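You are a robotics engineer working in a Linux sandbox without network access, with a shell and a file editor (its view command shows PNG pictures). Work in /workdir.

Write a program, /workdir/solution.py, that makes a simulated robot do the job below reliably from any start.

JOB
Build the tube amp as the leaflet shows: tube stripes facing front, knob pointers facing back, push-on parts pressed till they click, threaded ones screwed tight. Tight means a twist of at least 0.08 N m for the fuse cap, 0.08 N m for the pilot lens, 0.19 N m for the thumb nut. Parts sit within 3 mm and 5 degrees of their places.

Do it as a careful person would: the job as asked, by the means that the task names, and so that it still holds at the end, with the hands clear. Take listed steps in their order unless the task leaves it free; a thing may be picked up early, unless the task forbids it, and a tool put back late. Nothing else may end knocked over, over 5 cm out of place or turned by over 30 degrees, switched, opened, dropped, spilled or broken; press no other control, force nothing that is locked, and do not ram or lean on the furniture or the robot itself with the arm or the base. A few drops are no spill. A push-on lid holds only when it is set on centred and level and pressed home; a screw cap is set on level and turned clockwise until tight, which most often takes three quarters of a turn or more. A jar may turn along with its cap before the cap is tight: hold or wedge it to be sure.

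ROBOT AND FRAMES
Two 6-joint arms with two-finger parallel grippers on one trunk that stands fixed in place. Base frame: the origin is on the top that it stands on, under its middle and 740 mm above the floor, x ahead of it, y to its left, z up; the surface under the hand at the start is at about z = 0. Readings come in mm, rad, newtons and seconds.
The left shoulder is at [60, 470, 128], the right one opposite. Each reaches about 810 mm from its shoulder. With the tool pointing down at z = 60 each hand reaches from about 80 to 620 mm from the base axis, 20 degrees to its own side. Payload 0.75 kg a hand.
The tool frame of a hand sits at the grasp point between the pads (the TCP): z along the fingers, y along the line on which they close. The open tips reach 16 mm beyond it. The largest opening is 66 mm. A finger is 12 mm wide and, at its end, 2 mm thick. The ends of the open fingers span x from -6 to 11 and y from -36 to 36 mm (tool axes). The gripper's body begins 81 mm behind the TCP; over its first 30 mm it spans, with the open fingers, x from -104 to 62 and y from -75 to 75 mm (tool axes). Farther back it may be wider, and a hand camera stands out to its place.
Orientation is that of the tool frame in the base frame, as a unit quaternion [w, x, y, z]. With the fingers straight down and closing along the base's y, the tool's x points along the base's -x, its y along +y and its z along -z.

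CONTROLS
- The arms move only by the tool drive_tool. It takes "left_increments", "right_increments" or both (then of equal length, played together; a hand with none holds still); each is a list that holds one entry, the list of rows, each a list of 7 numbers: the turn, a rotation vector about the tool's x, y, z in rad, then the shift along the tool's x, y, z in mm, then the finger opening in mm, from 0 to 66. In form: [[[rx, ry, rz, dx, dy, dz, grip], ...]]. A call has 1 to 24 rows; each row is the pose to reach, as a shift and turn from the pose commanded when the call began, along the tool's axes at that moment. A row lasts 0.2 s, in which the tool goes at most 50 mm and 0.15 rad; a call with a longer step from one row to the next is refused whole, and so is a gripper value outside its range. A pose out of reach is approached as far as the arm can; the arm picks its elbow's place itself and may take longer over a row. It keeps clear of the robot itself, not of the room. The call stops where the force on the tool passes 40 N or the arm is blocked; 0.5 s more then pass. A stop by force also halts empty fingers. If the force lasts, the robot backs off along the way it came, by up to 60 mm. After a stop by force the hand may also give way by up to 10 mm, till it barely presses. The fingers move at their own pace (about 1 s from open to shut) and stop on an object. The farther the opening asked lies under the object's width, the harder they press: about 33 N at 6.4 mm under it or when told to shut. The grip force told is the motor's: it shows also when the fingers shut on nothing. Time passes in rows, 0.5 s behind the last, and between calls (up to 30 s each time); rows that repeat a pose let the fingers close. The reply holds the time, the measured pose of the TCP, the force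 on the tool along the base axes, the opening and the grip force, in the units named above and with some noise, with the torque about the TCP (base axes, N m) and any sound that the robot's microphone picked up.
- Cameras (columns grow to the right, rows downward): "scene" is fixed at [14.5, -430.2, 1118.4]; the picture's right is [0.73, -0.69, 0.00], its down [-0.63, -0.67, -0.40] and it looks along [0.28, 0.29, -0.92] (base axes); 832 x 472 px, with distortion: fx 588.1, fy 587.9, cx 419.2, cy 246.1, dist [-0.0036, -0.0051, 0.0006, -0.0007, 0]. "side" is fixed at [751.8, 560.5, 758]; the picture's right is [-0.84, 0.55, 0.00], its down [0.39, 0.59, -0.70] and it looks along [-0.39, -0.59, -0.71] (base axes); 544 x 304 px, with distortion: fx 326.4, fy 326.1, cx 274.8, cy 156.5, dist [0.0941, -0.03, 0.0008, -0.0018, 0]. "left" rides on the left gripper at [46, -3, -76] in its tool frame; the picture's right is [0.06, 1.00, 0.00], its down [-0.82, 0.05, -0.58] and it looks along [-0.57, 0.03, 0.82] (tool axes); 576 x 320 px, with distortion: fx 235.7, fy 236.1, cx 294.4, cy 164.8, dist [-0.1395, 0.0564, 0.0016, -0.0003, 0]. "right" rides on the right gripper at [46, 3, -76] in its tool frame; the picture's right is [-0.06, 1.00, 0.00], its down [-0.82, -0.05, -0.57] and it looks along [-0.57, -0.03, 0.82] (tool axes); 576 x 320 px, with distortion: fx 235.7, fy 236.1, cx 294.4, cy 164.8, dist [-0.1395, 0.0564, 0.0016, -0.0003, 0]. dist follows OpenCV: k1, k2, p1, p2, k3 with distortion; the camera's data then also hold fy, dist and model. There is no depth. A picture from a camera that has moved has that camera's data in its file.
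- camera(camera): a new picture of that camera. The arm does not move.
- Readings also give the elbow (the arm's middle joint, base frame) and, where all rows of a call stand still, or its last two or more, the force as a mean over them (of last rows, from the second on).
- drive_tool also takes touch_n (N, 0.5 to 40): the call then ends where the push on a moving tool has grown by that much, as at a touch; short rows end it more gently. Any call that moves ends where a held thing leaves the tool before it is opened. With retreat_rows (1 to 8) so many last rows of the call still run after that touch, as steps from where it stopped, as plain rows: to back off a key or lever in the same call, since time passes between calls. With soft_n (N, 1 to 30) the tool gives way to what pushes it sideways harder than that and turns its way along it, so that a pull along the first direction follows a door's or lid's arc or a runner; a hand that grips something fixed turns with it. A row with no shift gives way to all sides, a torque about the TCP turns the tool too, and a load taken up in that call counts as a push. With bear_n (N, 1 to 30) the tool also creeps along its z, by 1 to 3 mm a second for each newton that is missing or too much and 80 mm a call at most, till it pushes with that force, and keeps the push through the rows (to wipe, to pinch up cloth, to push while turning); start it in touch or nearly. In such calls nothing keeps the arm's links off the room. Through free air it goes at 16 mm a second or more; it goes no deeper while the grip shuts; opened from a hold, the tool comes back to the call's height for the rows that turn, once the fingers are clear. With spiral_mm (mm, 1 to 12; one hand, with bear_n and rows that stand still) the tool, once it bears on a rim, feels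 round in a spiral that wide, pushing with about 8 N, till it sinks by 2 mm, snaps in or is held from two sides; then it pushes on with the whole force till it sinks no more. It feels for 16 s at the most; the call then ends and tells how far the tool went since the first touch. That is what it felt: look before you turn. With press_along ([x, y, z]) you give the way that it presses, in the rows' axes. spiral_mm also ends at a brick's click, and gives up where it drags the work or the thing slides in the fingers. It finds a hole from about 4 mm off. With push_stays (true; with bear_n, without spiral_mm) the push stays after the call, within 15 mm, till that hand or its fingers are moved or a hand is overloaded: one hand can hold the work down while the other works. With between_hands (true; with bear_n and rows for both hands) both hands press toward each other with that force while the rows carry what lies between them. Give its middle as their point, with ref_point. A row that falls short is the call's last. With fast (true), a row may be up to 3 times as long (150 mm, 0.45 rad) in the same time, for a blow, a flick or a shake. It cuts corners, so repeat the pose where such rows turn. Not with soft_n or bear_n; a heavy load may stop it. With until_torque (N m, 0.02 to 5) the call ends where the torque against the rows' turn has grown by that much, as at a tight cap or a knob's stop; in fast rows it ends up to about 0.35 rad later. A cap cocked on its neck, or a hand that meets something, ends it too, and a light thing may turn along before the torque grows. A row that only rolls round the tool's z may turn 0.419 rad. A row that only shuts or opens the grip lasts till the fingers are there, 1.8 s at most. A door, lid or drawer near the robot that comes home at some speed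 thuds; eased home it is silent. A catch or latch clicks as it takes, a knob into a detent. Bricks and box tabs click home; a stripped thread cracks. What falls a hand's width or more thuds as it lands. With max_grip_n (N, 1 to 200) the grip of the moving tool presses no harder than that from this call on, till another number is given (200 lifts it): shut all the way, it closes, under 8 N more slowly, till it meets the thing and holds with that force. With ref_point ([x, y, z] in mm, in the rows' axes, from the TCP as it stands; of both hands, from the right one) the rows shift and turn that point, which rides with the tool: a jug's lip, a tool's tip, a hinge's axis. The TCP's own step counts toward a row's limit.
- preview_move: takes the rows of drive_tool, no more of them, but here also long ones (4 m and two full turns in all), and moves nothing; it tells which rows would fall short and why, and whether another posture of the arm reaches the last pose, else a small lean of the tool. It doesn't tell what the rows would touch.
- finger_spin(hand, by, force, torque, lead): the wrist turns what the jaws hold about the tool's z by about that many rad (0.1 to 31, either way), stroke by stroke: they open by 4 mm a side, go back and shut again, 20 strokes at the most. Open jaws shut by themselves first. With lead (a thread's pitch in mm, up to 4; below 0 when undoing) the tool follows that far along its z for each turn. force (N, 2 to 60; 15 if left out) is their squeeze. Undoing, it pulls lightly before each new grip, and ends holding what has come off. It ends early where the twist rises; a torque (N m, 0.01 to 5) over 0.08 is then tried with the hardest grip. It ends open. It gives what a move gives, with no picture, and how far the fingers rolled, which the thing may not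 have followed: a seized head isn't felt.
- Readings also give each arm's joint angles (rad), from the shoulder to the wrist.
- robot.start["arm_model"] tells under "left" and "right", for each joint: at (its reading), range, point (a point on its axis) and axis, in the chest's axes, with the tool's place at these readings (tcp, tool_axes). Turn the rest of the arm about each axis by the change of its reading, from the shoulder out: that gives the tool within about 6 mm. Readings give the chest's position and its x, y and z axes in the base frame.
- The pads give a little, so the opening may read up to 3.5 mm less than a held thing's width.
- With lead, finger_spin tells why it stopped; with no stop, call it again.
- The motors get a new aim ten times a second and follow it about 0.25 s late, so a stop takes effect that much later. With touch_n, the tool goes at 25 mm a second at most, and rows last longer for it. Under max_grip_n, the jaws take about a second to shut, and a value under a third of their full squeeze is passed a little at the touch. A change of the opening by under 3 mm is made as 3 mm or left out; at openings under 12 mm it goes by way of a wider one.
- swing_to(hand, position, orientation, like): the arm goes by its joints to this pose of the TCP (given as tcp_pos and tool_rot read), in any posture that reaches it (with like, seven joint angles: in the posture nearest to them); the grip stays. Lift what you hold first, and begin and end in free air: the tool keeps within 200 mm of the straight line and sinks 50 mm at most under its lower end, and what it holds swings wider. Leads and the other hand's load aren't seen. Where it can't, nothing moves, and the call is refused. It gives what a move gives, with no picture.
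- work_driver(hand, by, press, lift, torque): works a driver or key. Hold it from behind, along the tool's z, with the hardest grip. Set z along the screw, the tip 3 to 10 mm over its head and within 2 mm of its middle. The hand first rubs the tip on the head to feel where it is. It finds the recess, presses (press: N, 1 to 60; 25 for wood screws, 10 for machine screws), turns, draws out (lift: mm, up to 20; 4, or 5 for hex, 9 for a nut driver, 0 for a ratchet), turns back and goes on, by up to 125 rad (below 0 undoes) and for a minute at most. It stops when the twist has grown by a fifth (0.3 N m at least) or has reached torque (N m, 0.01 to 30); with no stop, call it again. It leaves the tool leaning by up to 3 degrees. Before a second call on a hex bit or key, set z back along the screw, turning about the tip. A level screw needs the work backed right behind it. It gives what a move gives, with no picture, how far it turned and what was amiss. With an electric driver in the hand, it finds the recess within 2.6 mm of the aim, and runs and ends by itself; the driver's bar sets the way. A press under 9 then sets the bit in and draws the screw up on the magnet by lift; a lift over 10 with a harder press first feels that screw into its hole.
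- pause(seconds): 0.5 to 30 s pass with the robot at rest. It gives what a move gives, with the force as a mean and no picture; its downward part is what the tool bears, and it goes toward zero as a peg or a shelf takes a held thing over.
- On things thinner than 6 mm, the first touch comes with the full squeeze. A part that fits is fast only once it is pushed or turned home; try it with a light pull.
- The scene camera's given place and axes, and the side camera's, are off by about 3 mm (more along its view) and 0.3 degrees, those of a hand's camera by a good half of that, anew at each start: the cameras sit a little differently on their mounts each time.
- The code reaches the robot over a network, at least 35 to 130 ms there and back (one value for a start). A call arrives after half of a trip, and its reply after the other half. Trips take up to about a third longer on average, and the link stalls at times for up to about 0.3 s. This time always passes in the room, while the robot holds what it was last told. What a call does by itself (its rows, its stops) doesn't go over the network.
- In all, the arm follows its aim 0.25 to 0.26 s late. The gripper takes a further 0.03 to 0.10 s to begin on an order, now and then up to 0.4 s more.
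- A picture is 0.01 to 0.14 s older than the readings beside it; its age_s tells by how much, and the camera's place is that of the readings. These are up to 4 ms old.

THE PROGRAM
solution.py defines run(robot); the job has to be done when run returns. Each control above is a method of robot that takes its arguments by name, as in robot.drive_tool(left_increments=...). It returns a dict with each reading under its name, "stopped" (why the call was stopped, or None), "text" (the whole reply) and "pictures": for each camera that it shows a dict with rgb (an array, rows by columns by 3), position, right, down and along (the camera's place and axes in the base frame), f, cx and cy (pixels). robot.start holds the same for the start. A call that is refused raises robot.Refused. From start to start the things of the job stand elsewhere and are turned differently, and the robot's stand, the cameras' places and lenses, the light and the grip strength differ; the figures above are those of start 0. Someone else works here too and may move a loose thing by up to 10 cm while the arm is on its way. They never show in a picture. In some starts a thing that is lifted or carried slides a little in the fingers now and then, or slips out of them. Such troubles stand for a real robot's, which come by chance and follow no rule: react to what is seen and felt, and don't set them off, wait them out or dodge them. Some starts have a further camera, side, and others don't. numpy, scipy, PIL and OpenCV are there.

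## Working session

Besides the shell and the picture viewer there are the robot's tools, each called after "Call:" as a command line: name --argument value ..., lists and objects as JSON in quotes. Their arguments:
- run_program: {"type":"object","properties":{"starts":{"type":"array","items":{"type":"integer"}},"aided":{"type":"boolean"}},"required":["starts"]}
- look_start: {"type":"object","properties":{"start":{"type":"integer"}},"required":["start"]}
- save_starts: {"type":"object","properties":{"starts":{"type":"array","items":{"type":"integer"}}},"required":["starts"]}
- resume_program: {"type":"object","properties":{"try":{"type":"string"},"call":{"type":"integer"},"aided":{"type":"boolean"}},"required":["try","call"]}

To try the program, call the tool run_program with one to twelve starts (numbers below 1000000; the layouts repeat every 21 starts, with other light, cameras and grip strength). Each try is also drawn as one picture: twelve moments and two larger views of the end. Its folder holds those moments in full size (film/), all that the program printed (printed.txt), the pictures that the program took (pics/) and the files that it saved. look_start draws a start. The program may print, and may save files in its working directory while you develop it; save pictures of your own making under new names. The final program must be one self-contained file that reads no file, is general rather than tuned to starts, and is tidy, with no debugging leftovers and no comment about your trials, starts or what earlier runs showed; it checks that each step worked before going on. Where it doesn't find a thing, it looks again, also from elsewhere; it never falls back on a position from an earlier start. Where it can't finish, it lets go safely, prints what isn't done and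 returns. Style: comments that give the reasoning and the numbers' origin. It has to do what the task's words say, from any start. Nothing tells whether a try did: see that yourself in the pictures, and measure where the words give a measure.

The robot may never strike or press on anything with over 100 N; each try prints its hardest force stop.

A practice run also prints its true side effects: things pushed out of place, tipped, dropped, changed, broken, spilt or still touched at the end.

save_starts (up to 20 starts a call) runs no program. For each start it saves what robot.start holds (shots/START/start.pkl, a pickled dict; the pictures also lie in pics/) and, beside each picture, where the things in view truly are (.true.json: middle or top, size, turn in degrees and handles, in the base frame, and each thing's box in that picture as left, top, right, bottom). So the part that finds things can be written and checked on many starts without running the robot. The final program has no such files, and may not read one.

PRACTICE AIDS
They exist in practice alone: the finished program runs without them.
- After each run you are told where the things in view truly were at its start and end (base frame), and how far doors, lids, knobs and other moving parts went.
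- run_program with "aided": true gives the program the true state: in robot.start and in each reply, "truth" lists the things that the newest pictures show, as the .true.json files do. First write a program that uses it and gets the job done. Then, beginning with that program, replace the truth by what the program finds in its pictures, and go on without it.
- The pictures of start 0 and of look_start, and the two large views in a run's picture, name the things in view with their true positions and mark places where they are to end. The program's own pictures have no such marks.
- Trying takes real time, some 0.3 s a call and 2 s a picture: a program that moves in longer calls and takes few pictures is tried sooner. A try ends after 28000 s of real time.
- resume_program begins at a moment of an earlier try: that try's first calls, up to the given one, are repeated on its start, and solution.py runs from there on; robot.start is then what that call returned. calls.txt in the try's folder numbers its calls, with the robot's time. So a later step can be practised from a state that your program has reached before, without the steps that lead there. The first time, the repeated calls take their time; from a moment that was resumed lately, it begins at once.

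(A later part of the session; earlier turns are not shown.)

```bash
cd /workdir && cat src/e_arm.py src/e_things.py
```

```text
# ------------------------------------------------------------------------------------------------
# An arm: where it truly is, and how to get it where it should be
# ------------------------------------------------------------------------------------------------

# A joint comes to rest this far behind its command (friction) and this far below it (weight).
FRICTION = np.array([2.7, 15.0, 6.0, 2.5, 3.2, 3.4]) * 1e-3
SAG = np.array([0.0, 14.0, 5.0, 0.0, 3.0, 0.0]) * 1e-3
STIFFNESS = np.array([170, 220, 390, 62, 150, 20]) * 1e3  # N mm per rad, from pushing on the chassis
# What the readings leave open, as standard deviations: the joints' zeros, the twist of the arm's stand
# against the chassis as the scene camera has placed it, and the twist of the camera on its mount.
ERROR_SIZES = np.r_[rad([0.8, 0.5, 0.7, 2.0, 2.5, 3.0]), rad([0.2, 0.2, 0.6]), 6, 6, 1, rad([0.17] * 3), 1.3, 1.3, 1.8]
VIEW_ERROR = spread(0.08, 0.25)  # what these errors leave unexplained of a camera's pose
ROW_TURN, ROW_SHIFT, ROWS = 0.14, 46.0, 20  # under drive_tool's limits, and a call stays under half a turn


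class Arm:
    """Joint angles here are those read; poses are true ones, as far as the pictures have taught the errors."""

    def __init__(self, robot, side):
        self.robot, self.side = robot, side
        model = robot.start["arm_model"][side]
        self.shoulder = np.add(robot.start["chest position"], model["point"][1])
        self.errors, self.doubt = np.zeros(18), np.diag(ERROR_SIZES ** 2)
        self.opening, self.part, self.clicks = FULL_OPENING, None, 0
        self.note(robot.start)
        self.command, self.friction = self.joints - SAG, np.zeros(6)  # the latter: how far the command leads each joint
        self.nominal_mount = inv(joint_frames(self.shoulder, self.joints)[-1]) @ camera_pose(robot.start["pictures"][side])

    def note(self, reply):
        """Takes over the readings of a reply."""
        w, *xyz = reply[self.side + "_tool_rot"]
        self.joints = solve_joints(self.shoulder, pose(reply[self.side + "_tcp_pos"], Rotation.from_quat([*xyz, w]).as_matrix()))
        self.width, self.force = reply[self.side + "_width"], np.array(reply[self.side + "_ft_force"])
        self.torque, self.reply = np.array(reply[self.side + "_wrist_torque"]), reply
        self.clicks += "snap" in reply["text"]
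        return reply

    @property
    def stand(self):
        return pose(self.shoulder) @ nudged(np.eye(4), self.errors[6:12]) @ pose(-self.shoulder)

    @property
    def mount(self):
        return self.nominal_mount @ nudged(np.eye(4), self.errors[12:])

    @property
    def tool(self):
        return self.tool_at(self.joints)

    def tool_at(self, joints):
        return self.stand @ joint_frames(self.shoulder, joints + self.errors[:6])[-1]

    def joints_for(self, tool):
        return solve_joints(self.shoulder, inv(self.stand) @ tool) - self.errors[:6]

    def error_slopes(self, joints=None):
        """How each error twists the camera."""
        joints = self.joints if joints is None else joints
        tool = self.tool_at(joints)
        camera = tool @ self.mount
        return np.hstack([carried(place_of(camera) - place_of(tool)) @ jacobian(self.shoulder, joints + self.errors[:6]),
                          carried(place_of(camera) - self.shoulder), np.kron(np.eye(2), camera[:3, :3])])

    def picture(self):
        picture = self.robot.camera(camera=self.side)["pictures"][self.side]
        # The arm creeps on a little after a move, and the picture comes with the fresher reading.
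        self.joints = solve_joints(self.shoulder, camera_pose(picture) @ inv(self.nominal_mount))
        view = View(picture, self.side)
        view.joints = self.joints
        view.block_fingers(inv(self.mount), self.width)
        self.locate(view)
        return view

    def locate(self, view):
        """Gives a view of this hand its pose, by the errors as they are known now."""
        slopes = self.error_slopes(view.joints)
        view.frame, view.doubt = self.tool_at(view.joints) @ self.mount, slopes @ self.doubt @ slopes.T + VIEW_ERROR

    def drive(self, rows, **options):
        """Plays rows of turn and shift with the fingers' present order. Gives why it stopped, if it did."""
        rows = np.c_[rows, np.full(len(rows), self.opening)]
        stopped = self.note(self.robot.drive_tool(**{self.side + "_increments": [rows.tolist()]}, **options))["stopped"]
        if stopped:
            self.command, self.friction = self.joints, np.clip(SAG, -FRICTION, FRICTION)  # a stop sets the command to the reading
        return stopped

    def strain(self, joints, force, point):
        """How far the command must lead the soft joints for the tool's point to push straight down with this force.
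        A command that merely lies lower would also push sideways, and so tilt the part or slide the chassis."""
        lever = self.tool_at(joints)[:3, :3] @ point
        return -force * np.r_[np.cross(lever, Z), Z] @ jacobian(self.shoulder, joints + self.errors[:6]) / STIFFNESS

    def follow(self, path, rest=0, force=0.0, point=(0, 0, 0), pace=ROW_SHIFT, **options):
        """Moves through these joint angles, leading each joint by its friction, and pushing down if a force is given.
        The command goes at most `pace` mm a row and stands still for `rest` rows at the end."""
        leads = [self.friction]
        for step in np.diff(np.vstack([self.joints, path]), axis=0):
            # A step of a tenth of the friction isn't worth turning the lead round, which is itself that uncertain.
            leads.append(np.clip(leads[-1] + 10 * step, -FRICTION, FRICTION))
        strains = np.array([self.strain(joints, force, point) for joints in path]) if force else 0
        commands = np.vstack([self.command, np.add(path, leads[1:]) - SAG + strains])
        while True:
            poses = joint_frames(self.shoulder, commands)[-1]
            steps = twist_between(poses[:-1], poses[1:])
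            long = np.flatnonzero((norm(steps[:, :3], axis=1) > ROW_TURN) | (norm(steps[:, 3:], axis=1) > pace))
            if not len(long):
                break
            commands = np.insert(commands, long + 1, (commands[long] + commands[long + 1]) / 2, axis=0)
        poses = np.concatenate([poses] + [poses[-1:]] * rest)
        for first in range(0, len(poses) - 1, ROWS):
            rows = inv(poses[first]) @ poses[first + 1:first + 1 + ROWS]
            stopped = self.drive(np.c_[rotation_vector(rows[:, :3, :3]), place_of(rows)], **options)
            if stopped:
                return stopped
        self.command, self.friction = commands[-1], leads[-1]
        if not force:  # in free air the readings show where the command truly lies
            self.friction = 0.7 * self.friction + 0.3 * np.clip(self.command + SAG - self.joints, -FRICTION, FRICTION)
            self.command = self.joints + self.friction - SAG
        return None

    def line(self, goal, step):
        """Joint angles along the straight line to a pose."""
        twist = twist_between(self.tool, goal)
        count = int(np.ceil(max(norm(twist[3:]) / step, norm(twist[:3]) / 0.1, 1e-6)))
        path = self.joints_for(nudged(self.tool, np.linspace(0, 1, count + 1)[1:, None] * twist))
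        if joint_slack(path).min() < -0.1 or np.abs(np.diff(np.vstack([self.joints, path]), axis=0)).max() > 1.0:
            raise Trouble(f"the {self.side} arm can't go straight there")
        return path

    def glide(self, goal, step=12.0, **options):
        return self.follow(self.line(goal, step), **options)

    def settle(self, goal, point=(0, 0, 0), across=1.0, upright=1.8):
        """Goes straight to a pose and corrects till a point of the tool is within these mm of its place.
        Each move ends about 1 mm off by chance, so finer limits only mean more tries."""
        for _ in range(7):
            off = (apply(self.tool, [point]) - apply(goal, [point]))[0]
            if norm(off[:2]) < across and abs(off[2]) < upright and norm(twist_between(self.tool, goal)[:3]) < rad(1):
                return
            # The shoulder has the most friction, and leaving the height as it is mostly spares it a reversal.
            stopped = self.glide(shift(z=off[2] * (abs(off[2]) < upright)) @ goal, rest=1)
            if stopped:
                raise Trouble(f"the {self.side} arm was stopped: {stopped}")

    def set_fingers(self, opening, **options):
        self.opening = float(np.clip(opening, 0, FULL_OPENING))
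        self.drive(np.zeros((1, 6)), **options)


# ------------------------------------------------------------------------------------------------
# Things: finding them in pictures and keeping track of them
# ------------------------------------------------------------------------------------------------

MODEL_ERROR = spread(0.3, 0.15)  # edges are never quite where a model has them


def grid(xs, ys, step):
    """Rows and columns of points on the table."""
    return np.stack(np.meshgrid(np.arange(xs[0], xs[1] + 1e-6, step), np.arange(ys[0], ys[1] + 1e-6, step), [0.0]), -1)[:, :, 0]


class Thing:
    """Something rigid, with its pose and the covariance of that pose's twist."""

    def __init__(self, shape, body, frame=None, doubt=None):
        self.shape, self.body, self.frame, self.doubt = shape, body, frame, doubt

    def solids(self):
        return [] if self.frame is None else [solid.moved(self.frame) for solid in self.body]

    def refine(self, view, solids, view_doubt=None):
        """A Kalman update from one picture. Gives the share of the thing's marks that were hit, or None if it isn't in view."""
        lever = carried(place_of(self.frame) - view.eye)
        outer = lever @ (view.doubt if view_doubt is None else view_doubt) @ lever.T + MODEL_ERROR
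        prior = 2 * (self.doubt + outer)
        found = fit(view, self.shape, self.frame, prior, solids)
        if found is not None and found.share >= 0.5:
            twist, noise = found.alone(self.frame, prior)
            gain = self.doubt @ inv(self.doubt + noise + outer)
            self.frame, self.doubt = nudged(self.frame, gain @ twist), (np.eye(6) - gain) @ self.doubt
        return found and found.share


class Stand(Thing):
    """The chassis, a board or the leaflet: it stands flat on the table and may slide when it is pushed."""

    def search(self, views, xs, ys, yaws=(0, 360)):
        """Tries every place and turn within these bounds, then the best ones more finely."""
        def best(places, yaws, blur):
            results = []
            for yaw in yaws:
                scores = evidence(views, self.shape, pose(places) @ turn(Z, yaw), np.ones((len(views), len(places))), blur)
                results.append((scores.max(), yaw, places[scores.argmax()]))
            return sorted(results, key=lambda result: -result[0])

        rough, near = best(grid(xs, ys, 8).reshape(-1, 3), rad(np.arange(*yaws, 4)), 2.0), grid((-8, 8), (-8, 8), 2).reshape(-1, 3)
        score, yaw, place = max((best(place + near, yaw + rad(np.arange(-3, 3.1)), 1.0)[0] for _, yaw, place in rough[:8]),
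                                key=lambda result: result[0])
        self.frame, self.doubt = pose(place) @ turn(Z, yaw), spread((0.1, 0.1, 1.5), (6, 6, 0.4))
        return score


@dataclass(eq=False)
class Kind:
    name: str
    count: int
    core: float  # the height of a point deep in the part ...
    paint: str  # ... that shows this paint from every side
    sections: tuple  # its bulk as cylinders: z from, z to, radius
    rests: tuple  # the angles of its axis from the vertical at which it can lie
    grips: tuple  # where along it the fingers may take it
    width: float  # between the fingers

    def __post_init__(self):
        self.shape = SHAPES[self.name]
        self.round = isinstance(self.shape, Turned)
        self.body = [cylinder(0, 0, (low, high), radius) for low, high, radius in self.sections] if self.round else [GUARD_BODY]
        self.height = self.sections[-1][1]
        self.marked = self.round and self.shape.mark is not None
        self.size = max(self.core, self.height - self.core, self.sections[-1][2])
        # Spheres that fill it: rows of x, y, z and radius.
        if self.round:
            rows = []
            for low, high, radius in self.sections:
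                small = min(radius, (high - low) / 2)
                around = np.unique((ring(0, 0, 0, radius - small, count=8)[:, :2]).round(3), axis=0)
                rows += [(*at, z, small) for z in np.linspace(low + small, high - small, int((high - low - 1) / small)) for at in around]
            self.spheres = np.array(rows)
        else:
            self.spheres = np.array([(x, y, 4, 4) for x in np.linspace(-114, 114, 20) for y in (-19, 0, 19)])
        # The tool's poses on it, by grip and by spin about its axis. A grip is a place on the part, a lean of the
        # hand about the line on which the fingers close, and a depth between the fingers.
        places = [h * Z for h in self.grips] if self.round else [(x, 0, 4) for x in self.grips]
        grips = np.array([pose(place) @ turn(Y, lean) @ HAND_DOWN @ shift(-PAD, 0, -depth)
                          for place in places for lean in rad(np.arange(-150, 151, 15)) for depth in (5, 10)])
        self.opening, self.spins = self.width + 10, 36 if self.round else 2
        hand = hand_spheres(self.opening)
        grips = grips[clearance(self.body, apply(grips, hand[:, :3]), hand[:, 3]) > 2.5]
        self.grasps = self.spun(np.arange(self.spins)) @ grips[:, None]

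    def spun(self, steps):
        return turn(Z, steps * 2 * np.pi / self.spins)

    def fits_among(self, solids, frames, slack):
        """Whether a part in these poses is clear of the solids, but for a stem that may stand in a ring."""
        bulk = self.spheres[self.spheres[:, 2] > self.sections[0][1]] if len(self.sections) > 1 else self.spheres
        return clearance(solids, apply(frames, bulk[:, :3]), bulk[:, 3]) > -slack

    def rest_height(self, pitch):
        """How high the core is when the part rests on a flat top at this angle."""
        return max((self.core - z) * np.cos(pitch) + radius * np.sin(pitch) for low, high, radius in self.sections for z in (low, high))


# In the order of the search: what is told apart most easily comes first and then stands in the way of mistakes.
ANY_WAY = (0, 60, 90, 120, 150, 180)
KINDS = {kind.name: kind for kind in (
    Kind("shield", 3, 31, "red", ((0, 62, 14.8),), (0, 90, 180), (50, 40, 30), 28.6),
    Kind("capacitor", 2, 38, "blue", ((0, 76, 14),), (0, 90, 180), (64, 52, 38), 28),
    Kind("thumb nut", 2, 9, "brass", ((0, 4, 7), (4, 14, 12.8)), (0, 90, 180), (9, 11), 25.6),
    Kind("guard", 1, 8, "grey", ((0, 8, 118),), (0,), (-50, -25, 0, 25, 50), 46),
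    Kind("rectifier", 1, 56, "dark", ((0, 14, 9), (14, 34, 16), (34, 85, 14.4)), (0, 90), (62, 52, 44), 28.8),
    Kind("power tube", 2, 60, "dark", ((0, 14, 9), (14, 34, 16), (34, 93, 14.4)), (0, 90), (70, 58, 44), 28.8),
    Kind("small tube", 3, 46, "grey", ((0, 7, 6), (7, 55, 10.5)), (0, 90), (38, 30), 21),
    Kind("knob", 3, 11, "grey", ((0, 18, 11.5),), (0, 95, 180), (9, 12), 21.4),
    Kind("pilot lens", 1, 15, "green", ((0, 7, 6), (7, 18, 11.7), (18, 24.6, 5)), ANY_WAY, (12.5,), 23.4),
    Kind("fuse cap", 1, 28, "grey", ((0, 21.3, 3), (21.3, 35, 12.1)), ANY_WAY, (28,), 24.2),
)}


class Part(Thing):
    def __init__(self, kind, frame):
        super().__init__(kind.shape, kind.body, frame, spread(4, 2))
        self.kind = kind
        self.hold = None  # its pose in the tool's frame while it is held
        self.seat = None  # where it has been set in on the chassis

    @property
    def core(self):
        return place_of(self.frame) + self.kind.core * axis_of(self.frame)

    @property
    def oriented(self):
        """Whether its turn about its axis is known, as far as that matters."""
        return not self.kind.marked or isinstance(self.shape, Marked)

    @property
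    def load(self):
        """Its spheres in the axes of the tool that holds it."""
        return np.c_[apply(self.hold, self.kind.spheres[:, :3]), self.kind.spheres[:, 3]]

    def straighten(self):
        """What stands or lies nearly straight does so exactly: the table tells that better than the pictures."""
        axis = axis_of(self.frame)
        for rest in (Z, -Z, unit(axis * [1, 1, 0])):
            if angle_between(axis, rest) < rad(4):
                self.frame = aligned(self.frame @ shift(z=self.kind.core), rest) @ shift(z=-self.kind.core)

    def move(self, frame):
        turned = np.kron(np.eye(2), frame[:3, :3] @ self.frame[:3, :3].T)
        self.frame, self.doubt = frame, turned @ self.doubt @ turned.T

    def loosen(self, degrees, mm):
        """Allows for a turn about the core and a shift that no picture has shown yet."""
        lever = carried(place_of(self.frame) - self.core)
        self.doubt = self.doubt + lever @ spread(degrees, mm) @ lever.T

    def find_mark(self, views, solids):
        """Turns the pose about the part's axis till the stripe or pointer meets the pictures'. Gives how well it does, up to 1."""
        shape = self.kind.shape
        frames = self.frame @ turn(Z, rad(np.arange(0, 360, 2)))
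        total, count = 0, 0.3
        for view in views:
            uv, across = view.normals(shape.mark, inv(frames) @ view.frame)
            seen = shape.shows_mark(apply(inv(frames), [view.eye])[:, 0]) & view.sees(apply(frames, shape.mark[:, :3]), solids).all(1)
            # Both of its edges must be there, for one alone may be a highlight's.
            total += seen * view.agreement(view.slopes(0.8), uv, across, shape.mark[:, 6]).reshape(len(frames), 2, -1).mean(2).min(1)
            count += seen
        best = np.argmax(total / count)
        if (total / count)[best] > 0.35:  # true marks reach 0.6 to 0.8
            self.frame, self.shape = frames[best], Marked(shape)
            self.doubt[:3, :3] += np.outer(axis_of(self.frame), axis_of(self.frame)) * rad(3) ** 2
        return (total / count)[best]


@dataclass(eq=False)
class Seat:
    """Where a part is to go: a socket of the chassis, a ring of a board, or just a place on the table."""
    kind: Kind
    stand: Stand
    spot: np.ndarray  # the part's pose in the stand's frame once it is home
    depth: float = 0.0  # how far it goes in
    play: float = 0.0  # how high it stays till it is pressed or screwed home
    torque: float = 0.0  # in N m, if it is screwed in
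    part: Part = None
    fast: bool = False

    @property
    def frame(self):
        return self.spot if self.stand is None else self.stand.frame @ self.spot


def evidence(views, shape, frames, weights, blur):
    """The likeness over all views. A view counts by its weight; what few views show counts less."""
    total, count = np.zeros(len(frames)), np.full(len(frames), 0.3)
    for view, weight in zip(views, weights):
        some = weight > 0
        if some.any():
            score, share = likeness(view, shape, frames[some], blur)
            total[some] += weight[some] * share * score
            count[some] += weight[some] * share
    return total / count


def view_weights(views, points, solids):
    """How much each view tells about each point: nothing if it is hidden or far, and less from beyond 300 mm."""
    big, weights = [solid for solid in solids if solid.half.min() > 12], []
    for view in views:
        weight = np.minimum(300 / norm(points - view.eye, axis=-1), 1) ** 2
        weight[weight < 0.45] = 0
        weight[weight > 0] *= view.sees(points[weight > 0], big)
        weights.append(weight)
    return np.array(weights)


def promising(kind, views, cores, weights):
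    """How promising each place for a core is: all views should show its paint there, among edges of every direction."""
    total = 0
    for view, weight in zip(views, weights):
        slopes, scale = view.slopes(1.3).astype(np.float32), min(0.5 * kind.size, 12) * view.focal[0] / 300
        xx, xy, yy = (cv2.GaussianBlur(slopes[..., i] * slopes[..., j], (0, 0), scale) for i, j in ((0, 0), (0, 1), (1, 1)))
        corner = np.sqrt(np.maximum(xx + yy - (kind.size < 30) * np.hypot(xx - yy, 2 * xy), 0))  # a long part's edges are parallel
        painted = cv2.GaussianBlur((view.paints >> PAINTS.index(kind.paint) & 1).astype(np.float32), (0, 0), 2)
        total = total + weight * view.lookup(corner * (0.15 + painted ** 2), view.project(cores))
    return total / (weights.sum(0) + 0.5)


def seek(kind, views, places, weights, solids, guesses, random):
    """Seeks parts of a kind that rest on a grid of places, clear of the solids, or near one of the guessed poses.
    The weights are those of view_weights for the places. Gives scores and poses, the best first."""
    to_origin = shift(z=-kind.core)
    heights = np.array([kind.rest_height(pitch) for pitch in rad(kind.rests)])
    starts = [(frame @ inv(to_origin), view_weights(views, apply(frame, [kind.core * Z]), solids)[:, 0]) for frame in guesses]
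    for pitch, height, promise in zip(rad(kind.rests), heights, promising(kind, views, places + heights[:, None, None, None] * Z, weights[:, None])):
        cores = places + height * Z
        promise[promise > 0] *= clearance(solids, cores[promise > 0][:, None], 0) > 5
        promise *= promise >= 0.6 * cv2.dilate(promise, np.ones((9, 9)))  # so that one bold thing can't take all tries
        best = np.unravel_index(np.argsort(-promise, None)[:min(int(6000 / kind.size), np.count_nonzero(promise))], promise.shape)
        turns = 1 if kind.round and np.sin(pitch) < 0.01 else int(kind.size)
        frames = (pose(cores[best][:, None]) @ turn(Z, np.arange(turns) * 2 * np.pi / turns) @ turn(Y, pitch)).reshape(-1, 4, 4)
        tried = np.repeat(weights[:, best[0], best[1]], turns, 1)
        scores = evidence(views, kind.shape, frames @ to_origin, tried, 2.0)
        left = kind.fits_among(solids, frames @ to_origin, 6 if kind.round else 30)
        for _ in range(4 + 3 * kind.count):
            if left.any():
                i = np.flatnonzero(left)[scores[left].argmax()]
                starts.append((frames[i], tried[:, i]))
                left &= (norm(place_of(frames) - place_of(frames[i]), axis=1) > 12) | (axis_of(frames) @ axis_of(frames[i]) < 0)
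    if not starts:
        return []

    # Each start climbs by random steps that get smaller.
    frames, weights = (np.array(column) for column in zip(*starts))
    for step, blur in ((2.0, 2.0), (2.0, 2.0), (1.5, 2.0), (1.5, 1.3), (1.0, 1.3), (0.7, 1.0), (0.4, 1.0)):
        twists = random.normal(0, step * np.r_[np.array([0.7, 0.7, 1]) / kind.size, 1, 1, 0.7], (len(frames), 40, 6))
        # Along its length a long part looks much the same, the guard even from stripe to stripe.
        twists[:, 20:, 3:] += frames[:, None, :3, 2 * kind.round] * random.normal(0, step * kind.size / 12, (len(frames), 20, 1))
        twists[:, 0] = 0
        tried = nudged(frames[:, None], twists)
        scores = evidence(views, kind.shape, tried.reshape(-1, 4, 4) @ to_origin, np.repeat(weights.T, 40, 1), blur).reshape(-1, 40)
        scores -= ~kind.fits_among(solids, tried @ to_origin, 4)
        frames, scores = tried[np.arange(len(frames)), scores.argmax(1)], scores.max(1)
    return [(scores[i], frames[i] @ to_origin) for i in np.argsort(-scores)]
```

```bash
cd /workdir && cat src/f_cell.py
```

```text
# ------------------------------------------------------------------------------------------------
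# The work cell: what stands where, and ways through it
# ------------------------------------------------------------------------------------------------

TABLE = box((-150, 900), (-900, 900), (-100, 0))
# The stretch of table that the arms can work on.
FIELD_X, FIELD_Y = (80, 580), (-580, 560)


def rod(start, end, radius):
    middle = aligned(pose(np.add(start, end) / 2), np.subtract(end, start))
    return Solid(middle, np.array([radius, radius, norm(np.subtract(end, start)) / 2]), True)


class Cell:
    def __init__(self, robot):
        self.robot = robot
        self.arms = [Arm(robot, side) for side in ("left", "right")]
        self.random = np.random.default_rng(1)
        # The scene camera's pole rises from the origin; each arm stands on a foot under its shoulder.
        self.furniture = [TABLE, cylinder(0, 0, (0, 90), 55), rod((0, 0, 50), robot.start["pictures"]["scene"]["position"], 35)]
        self.furniture += [cylinder(*arm.shoulder[:2], zs, radius) for arm in self.arms for zs, radius in (((0, 25), 110), ((0, 130), 75))]
        self.chassis = Stand(CHASSIS, [CHASSIS_BODY, *CHASSIS_FITTINGS])
        self.boards = [Stand(TUBE_BOARD, [BOARD_BODY, *TUBE_BOARD_FITTINGS]), Stand(KNOB_BOARD, [BOARD_BODY, *KNOB_BOARD_FITTINGS])]
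        self.leaflet = Stand(LEAFLET, [LEAFLET_BODY])
        self.parts = []
        self.unseen = [box(FIELD_X, FIELD_Y, (0, STUD_TOP)), box((480, 700), (-660, -170), (0, 300))]  # may hold things not yet found
        self.mistakes = []  # kind and place of what looked like a part only from afar

    def things(self, but=()):
        """The solids of all that stands on the table."""
        return [solid for thing in [self.chassis, *self.boards, self.leaflet, *self.parts] if thing not in but for solid in thing.solids()]

    def solids(self, arm, but=()):
        """All that this arm must keep clear of."""
        other = self.other(arm)
        joints = [place_of(frame) for frame in joint_frames(other.shoulder, other.joints)]
        links = [rod(joints[1], joints[2], 50), rod(joints[2], joints[4], 50), box((-105, 65), (-78, 78), (-230, TIP)).moved(other.tool)]
        return self.furniture + self.unseen + links + self.things([*but, arm.part])

    def gaps(self, arm, joints, opening, solids, load=None):
        """The least gap between the solids and the arm, its hand and its load (spheres in tool axes)."""
        spheres = hand_spheres(opening) if load is None else np.vstack([hand_spheres(opening), load])
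        links, radii = arm_spheres(arm.shoulder, joints)
        return np.minimum(clearance(solids, apply(arm.tool_at(joints), spheres[:, :3]), spheres[:, 3]),
                          clearance(solids, links[..., 4:, :], radii[4:]))

    def route(self, arm, goal):
        """Joint angles, a row apart, on a free way to the goal. Ways grow from both ends, first upward and then
        at random, till two of them can be joined."""
        ends, solids = np.array([arm.joints, goal]), self.solids(arm)
        opening, load = (arm.width, arm.part.load) if arm.part else (max(arm.opening, arm.width), None)
        end_gaps = self.gaps(arm, ends, opening, solids, load)

        def leg(start, end):
            """Steps that move no part of the hand by much more than 12 mm."""
            frames = arm.tool_at(np.linspace(start, end, 13))
            steps = twist_between(frames[:-1], frames[1:])
            return np.linspace(start, end, int(max(norm(steps[:, :3], axis=1).max() * 300, norm(steps[:, 3:], axis=1).max())) + 2)[1:]

        def free(start, end, boldness):
            """The hand strays some 10 mm from a fast path; near the ends it may be as close to things as it is there."""
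            path = leg(start, end)
            away = norm(place_of(arm.tool_at(path))[:, None] - place_of(arm.tool_at(ends)), axis=-1)
            needed = np.minimum((end_gaps - 1.5 + 0.2 * (1 - boldness) * away).min(1), 20 - 10 * boldness)
            return np.all(self.gaps(arm, path, opening, solids, load) >= needed)

        def raised(joints, height):
            """The tool that much higher, or if that is out of reach, the wrist drawn in with its angles kept."""
            out = arm.joints_for(shift(z=height) @ arm.tool_at(joints))
            if joint_slack(out) > 0 and np.abs(out - joints).max() < 0.8:
                return out
            return np.clip(joints + height / 400 * np.array([0, -1, 0, 0, np.cos(joints[3]), 0]), JOINT_LOW, JOINT_HIGH)

        def stops():
            trees = [[[end]] for end in ends]
            if free(*ends, 0):
                return ends
            for n in range(400):
                tree, others, boldness = trees[n % 2], trees[1 - n % 2], min(n / 150, 1)
                if n < 8:
                    way, stop = tree[-1], raised(tree[-1][-1], 45)
                else:
                    way = tree[self.random.integers(len(tree))]
                    stop = raised(way[-1], self.random.uniform(0, 80)) + self.random.normal(0, self.random.uniform(0.02, 0.4), 6)
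                if joint_slack(stop) >= 0 and free(way[-1], stop, boldness):
                    tree.append(way + [stop])
                    for other in sorted(others, key=lambda other: norm(other[-1] - stop))[:4]:
                        if free(stop, other[-1], boldness):
                            return (tree[-1] + other[::-1])[::1 - 2 * (n % 2)]
            raise Trouble(f"no free way for the {arm.side} arm")

        way = stops()
        path = np.vstack([leg(start, end) for start, end in zip(way, way[1:])])
        # Three steps make a row in the open, one near things.
        row = np.cumsum(1 / np.clip(self.gaps(arm, path, opening, solids, load) // 8, 1, 3) + 1e-6).astype(int)
        return path[np.r_[np.diff(row, prepend=0)[:-1] > 0, True]]

    def travel(self, arm, joints):
        stopped = arm.follow(self.route(arm, joints), rest=1)
        if stopped:
            raise Trouble(f"the {arm.side} arm was stopped on its way: {stopped}")

    def other(self, arm):
        return self.arms[1 - self.arms.index(arm)]

    def park(self, arm):
        """Beside its own foot an arm is out of the other's way and out of the scene camera's view of the table."""
        joints = arm.joints_for(shift(200, np.sign(arm.shoulder[1]) * 560, 300) @ HAND_DOWN)
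        if np.abs(joints - arm.joints).max() > 0.15:
            self.travel(arm, joints)

    def viewpoints(self, arm, targets, distances, tilts, count=150):
        """Free postures that aim the hand's camera at one of the targets, from a distance and at an angle from
        straight above within these bounds. Gives their joint angles and camera poses."""
        n, random = 8000, self.random
        about = turn(Z, random.uniform(0, 2 * np.pi, n))
        cameras = about @ turn(Y, rad(random.uniform(*tilts, n))) @ turn(Z, random.uniform(0, 2 * np.pi, n)) @ HAND_DOWN
        aim = cameras[:, :3, :3] @ unit(np.array([0, -0.25, 1]))  # the fingers cover part of the picture's lower half
        cameras[:, :3, 3] = random.choice(np.reshape(targets, (-1, 3)), n) - aim * random.uniform(*distances, (n, 1))
        joints = arm.joints_for(cameras @ inv(arm.mount))
        keep = np.flatnonzero(joint_slack(joints) > 0.03)[:3 * count]
        if len(keep):
            keep = keep[self.gaps(arm, joints[keep], arm.opening, self.solids(arm)) >= 18][:count]
        return joints[keep], cameras[keep]

    def look_from_best(self, arm, joints, merits):
        """Takes a picture from the posture of the highest merit, less a little for the way there."""
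        for i in np.argsort(0.1 * np.abs(joints - arm.joints).max(1) - merits)[:8]:
            try:
                self.travel(arm, joints[i])
                return self.look(arm)
            except Trouble:
                continue
        raise Trouble(f"the {arm.side} arm finds no place to look from")

    def look(self, arm):
        """A picture by the hand's camera. Where it shows the chassis, that tells the arm's errors and
        how far the chassis has slid: a Kalman update of both."""
        view, chassis = arm.picture(), self.chassis
        if arm.part:
            arm.part.move(arm.tool @ arm.part.hold)

        def seen_through_errors():
            """The twist of the chassis that the picture would show for each error and each slide."""
            lever = carried(place_of(chassis.frame) - place_of(arm.tool @ arm.mount))
            return np.hstack([-lever @ arm.error_slopes(), np.eye(6)]), lever

        slopes, lever = seen_through_errors()
        doubt, unmodelled = block_diag(arm.doubt, chassis.doubt), lever @ VIEW_ERROR @ lever.T
        prior = slopes @ doubt @ slopes.T + unmodelled
        found = fit(view, CHASSIS, chassis.frame, 2 * prior, self.things()[1:])
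        # Right fits hit 60 to 90 percent of the marks, wrong ones under 40.
        view.tracked = found is not None and found.hits >= 40 and found.share >= 0.5
        if view.tracked:
            seen, noise = found.alone(chassis.frame, 2 * prior)
            noise += unmodelled + spread((0.25, 0.25, 0.05), 0.15)  # a model error, as for all things
            seen, errors, frame, change = inv(view.frame) @ nudged(chassis.frame, seen), arm.errors, chassis.frame, np.zeros(24)
            for _ in range(2):
                slopes, _ = seen_through_errors()
                gain = doubt @ slopes.T @ inv(slopes @ doubt @ slopes.T + noise)
                change = gain @ (twist_between(chassis.frame, arm.tool @ arm.mount @ seen) + slopes @ change)
                arm.errors, chassis.frame = errors + change[:18], nudged(frame, change[18:])
            doubt = (np.eye(24) - gain @ slopes) @ doubt
            arm.doubt, chassis.doubt = doubt[:18, :18], doubt[18:, 18:]
            arm.locate(view)
            for part in self.parts:
                if part is arm.part:
                    part.move(arm.tool @ part.hold)
                elif part.seat:
                    part.move(chassis.frame @ inv(frame) @ part.frame)
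        return view

    def slid(self):
        """Allows for the chassis having slid a little under a push."""
        self.chassis.doubt = self.chassis.doubt + spread((0, 0, 0.15), (0.4, 0.4, 0))

    def calibrate(self, arm):
        """Looks at the chassis from the postures that tell most about the arm's errors. Gives the views."""
        targets = apply(self.chassis.frame, grid((-120, 120), (-70, 40), 10).reshape(-1, 3) + PLATE * Z)
        joints, _ = self.viewpoints(arm, targets, (170, 300), (0, 50))
        views = []
        while sum(view.tracked for view in views) < 7:  # after seven the next view is foreseen within 0.5 mm
            if len(views) > 14:
                raise Trouble(f"the {arm.side} camera does not make out the chassis")
            news = [np.linalg.slogdet(np.eye(6) + inv(4 * VIEW_ERROR) @ slopes @ arm.doubt @ slopes.T)[1]
                    for slopes in map(arm.error_slopes, joints)]
            views.append(self.look_from_best(arm, joints, 0.4 * np.array(news)))
            joints = joints[np.abs(joints - arm.joints).max(1) > 0.15]
        return views

    def survey(self, arm, xs, ys, times=3):
        """Takes pictures till the table within these bounds has been seen so many times from near, as far as the arm can."""
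        def sighted(camera):
            """Marks the points that lie in the picture's upper part or between the fingers."""
            x, y, z = np.moveaxis((points - camera[..., None, :3, 3]) @ camera[..., :3, :3], -1, 0)
            steep = camera[..., None, 2, 3] > 0.62 * np.sqrt(x * x + y * y + z * z)
            return steep & (z < 380) & (y > -0.62 * z) & (np.abs(x) < 1.1 * z) & ((y < -0.12 * z) | (y < 0.6 * z) & (np.abs(x) < 0.25 * z))

        points = self.places(xs, ys)[::5, ::5].reshape(-1, 3)
        points = points[clearance(self.obstacles(self.parts), points[:, None] + 10 * Z, 0) > 0]
        joints, cameras = self.viewpoints(arm, points, (210, 310), (0, 35), 300)
        sights, views = sighted(cameras), []
        wanted = times * sights.any(0).astype(float)
        while len(views) < 5 * times and len(joints) and (wanted > 0).mean() > 0.04:
            merits = (sights * wanted ** 2).sum(1)
            views.append(self.look_from_best(arm, joints, 3 * merits / merits.max()))
            wanted = np.maximum(wanted - sighted(views[-1].frame), 0)
            fresh = norm(place_of(cameras) - views[-1].eye, axis=1) > 70
            joints, cameras, sights = joints[fresh], cameras[fresh], sights[fresh]
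        return views

    def get_to_know(self):
        """Finds chassis and boards in the scene camera's picture, learns the arms' errors and finds the parts."""
        for arm in self.arms:
            self.park(arm)
        scene = [View(self.robot.camera(camera="scene")["pictures"]["scene"], "scene")]
        self.chassis.search(scene, (180, 480), (-200, 120))
        self.chassis.doubt = np.zeros((6, 6))  # it defines the world till it is touched
        self.boards[0].search(scene, (240, 440), (140, 360))
        self.boards[1].search(scene, (240, 440), (-480, -280))
        self.unseen[0] = box(FIELD_X, FIELD_Y, (0, 110))  # a tube in its ring is 103 high
        views = []
        for arm, ys in zip(self.arms, ((20, FIELD_Y[1]), (FIELD_Y[0], -20))):
            fresh = self.calibrate(arm) + self.survey(arm, FIELD_X, ys)
            self.park(arm)
            for view in fresh:
                arm.locate(view)
            views += fresh
        self.leaflet.search([view for view in views if view.eye[1] < -150], (460, 580), (-480, -340), (-16, 17))
        self.find_parts(views, FIELD_X, FIELD_Y)
        self.unseen = []

    def places(self, xs, ys):
        """A grid of the places within these bounds on which something may rest."""
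        places = grid(xs, ys, 4)
        for stand in (*self.boards, self.chassis):
            body = stand.solids()[0]
            places[body.distance(places + Z) < 0, 2] = 2 * body.half[2]
        return places

    def rings(self, kind):
        """The seats in which the boards hold parts of this kind."""
        tubes, knobs = self.boards
        rings = {"small tube": (tubes, SMALL_RINGS, 10.5, 6), "power tube": (tubes, BIG_RINGS, 10, 14), "rectifier": (tubes, BIG_RINGS, 10, 14),
                 "fuse cap": (knobs, [FUSE_RING], 8.7, 21), "pilot lens": (knobs, [LENS_RING], 9, 7), "guard": (knobs, [(0, -60)], 20, 0)}
        board, places, height, depth = rings.get(kind.name, (None, [], 0, 0))
        return [Seat(kind, board, shift(*at, height), depth) for at in places]

    def obstacles(self, but=()):
        """The solids in which no part can be: all but the tops that it may rest on."""
        fittings = [solid for board in self.boards for solid in board.solids()[1:]]
        return self.furniture[1:] + fittings + self.things([*but, *self.boards])

    def find_parts(self, views, xs, ys):
        """Adds the parts that are missing from the list, as far as these views show them within the bounds."""
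        for stand in (*self.boards, self.leaflet):
            for view in views:
                if norm(view.eye - place_of(stand.frame)) < 450:
                    stand.refine(view, self.things([stand]))
        places = self.places(xs, ys)
        weights = view_weights(views, places + 15 * Z, self.things())
        for kind in KINDS.values():
            missing = kind.count - sum(part.kind is kind for part in self.parts)
            homes = [ring.frame for ring in self.rings(kind)]
            for score, frame in seek(kind, views, places, weights, self.obstacles(), homes, self.random) if missing else ():
                part, others = Part(kind, frame), [solid for other in self.parts for solid in other.solids()]
                fresh = all(kind is not mistaken or norm(part.core - place) > 12 for mistaken, place in self.mistakes)
                if missing and score > 0.25 and fresh and kind.fits_among(others, frame, 5):
                    part.score = score
                    self.parts.append(part)
                    missing -= 1

    def look_closely(self, arm, part, earlier):
        """A picture of the part from near, from another side than the earlier ones and so that its ends and mark show."""
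        joints, cameras = self.viewpoints(arm, part.core, (125, 190), (0, 66))
        eyes, others = place_of(cameras), [solid for solid in self.things([part]) if solid.half.min() > 5]

        def hidden(points, eyes):
            return np.array([np.any([solid.hides(points, eye, 3) for solid in others], 0) for eye in eyes], bool).reshape(len(eyes), len(points))

        def mark_shown(eyes):
            """For each eye and each spin of the part: whether the mark would show."""
            frames = part.frame @ turn(Z, rad(np.arange(0, 360, 15)))
            middles = apply(frames, [part.kind.shape.mark[:, :3].mean(0)])[:, 0]
            return part.kind.shape.shows_mark(apply(inv(frames), eyes), 0.45).T & ~hidden(middles, eyes) & (middles[:, 2] > part.core[2] - 45)

        sights = unit(eyes - part.core)
        apart = np.min([angle_between(sights, view.eye - part.core) for view in earlier] + [np.full(len(eyes), rad(55))], 0)
        slant = np.abs(np.sin(2 * angle_between(sights, axis_of(part.frame))))
        covered = hidden(apply(part.frame, np.r_[part.kind.spheres[:, :3], [part.kind.core * Z]]), eyes).mean(1)
        merits = 2 * apart + slant - 4 * covered - norm(eyes - part.core, axis=1) / 150
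        if isinstance(part.shape, Marked):
            merits += 1.5 * mark_shown(eyes)[:, 0]
        elif part.kind.marked:
            merits += 6 * (mark_shown(eyes) & ~mark_shown(np.reshape([view.eye for view in earlier], (-1, 3))).any(0)).mean(1)
        return self.look_from_best(arm, joints, merits)

    def nearest_arm(self, point):
        return min(self.arms, key=lambda arm: norm(point - arm.shoulder))

    def inspect(self, part):
        """Takes close pictures till the part's pose is beyond doubt. Drops it from the list if it isn't there."""
        kind, arm, views = part.kind, self.nearest_arm(part.core), []
        self.park(self.other(arm))
        while len(views) < 5:
            views.append(self.look_closely(arm, part, views))
            if len(views) < 2:
                continue
            places, others = self.places(*(part.core[:2, None] + [-8, 8])), self.things([part])
            found = seek(kind, views, places, view_weights(views, places + 15 * Z, others), self.obstacles([part]), [part.frame], self.random)
            score, frame = found[0]
            rival = max([other for other, way in found if axis_of(way) @ axis_of(frame) < 0.5], default=0)
            part.frame, part.doubt, part.shape = frame, spread(4, 2), kind.shape
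            shares = [part.refine(view, others) for view in views]
            mark = part.find_mark(views, others) if kind.marked else 1
            part.log = (len(views), score, rival, shares, mark)
            if kind.marked and part.oriented:
                for view in views:
                    part.refine(view, others)
            if len(views) > 2 and score < 0.35 or score > 0.45 and part.oriented and (score > rival + 0.05 or len(views) > 3):
                break
        if score < 0.42:
            self.parts.remove(part)
            self.mistakes.append((kind, part.core))
            raise Trouble(f"the {kind.name} is not where it seemed to be")
        part.straighten()
```

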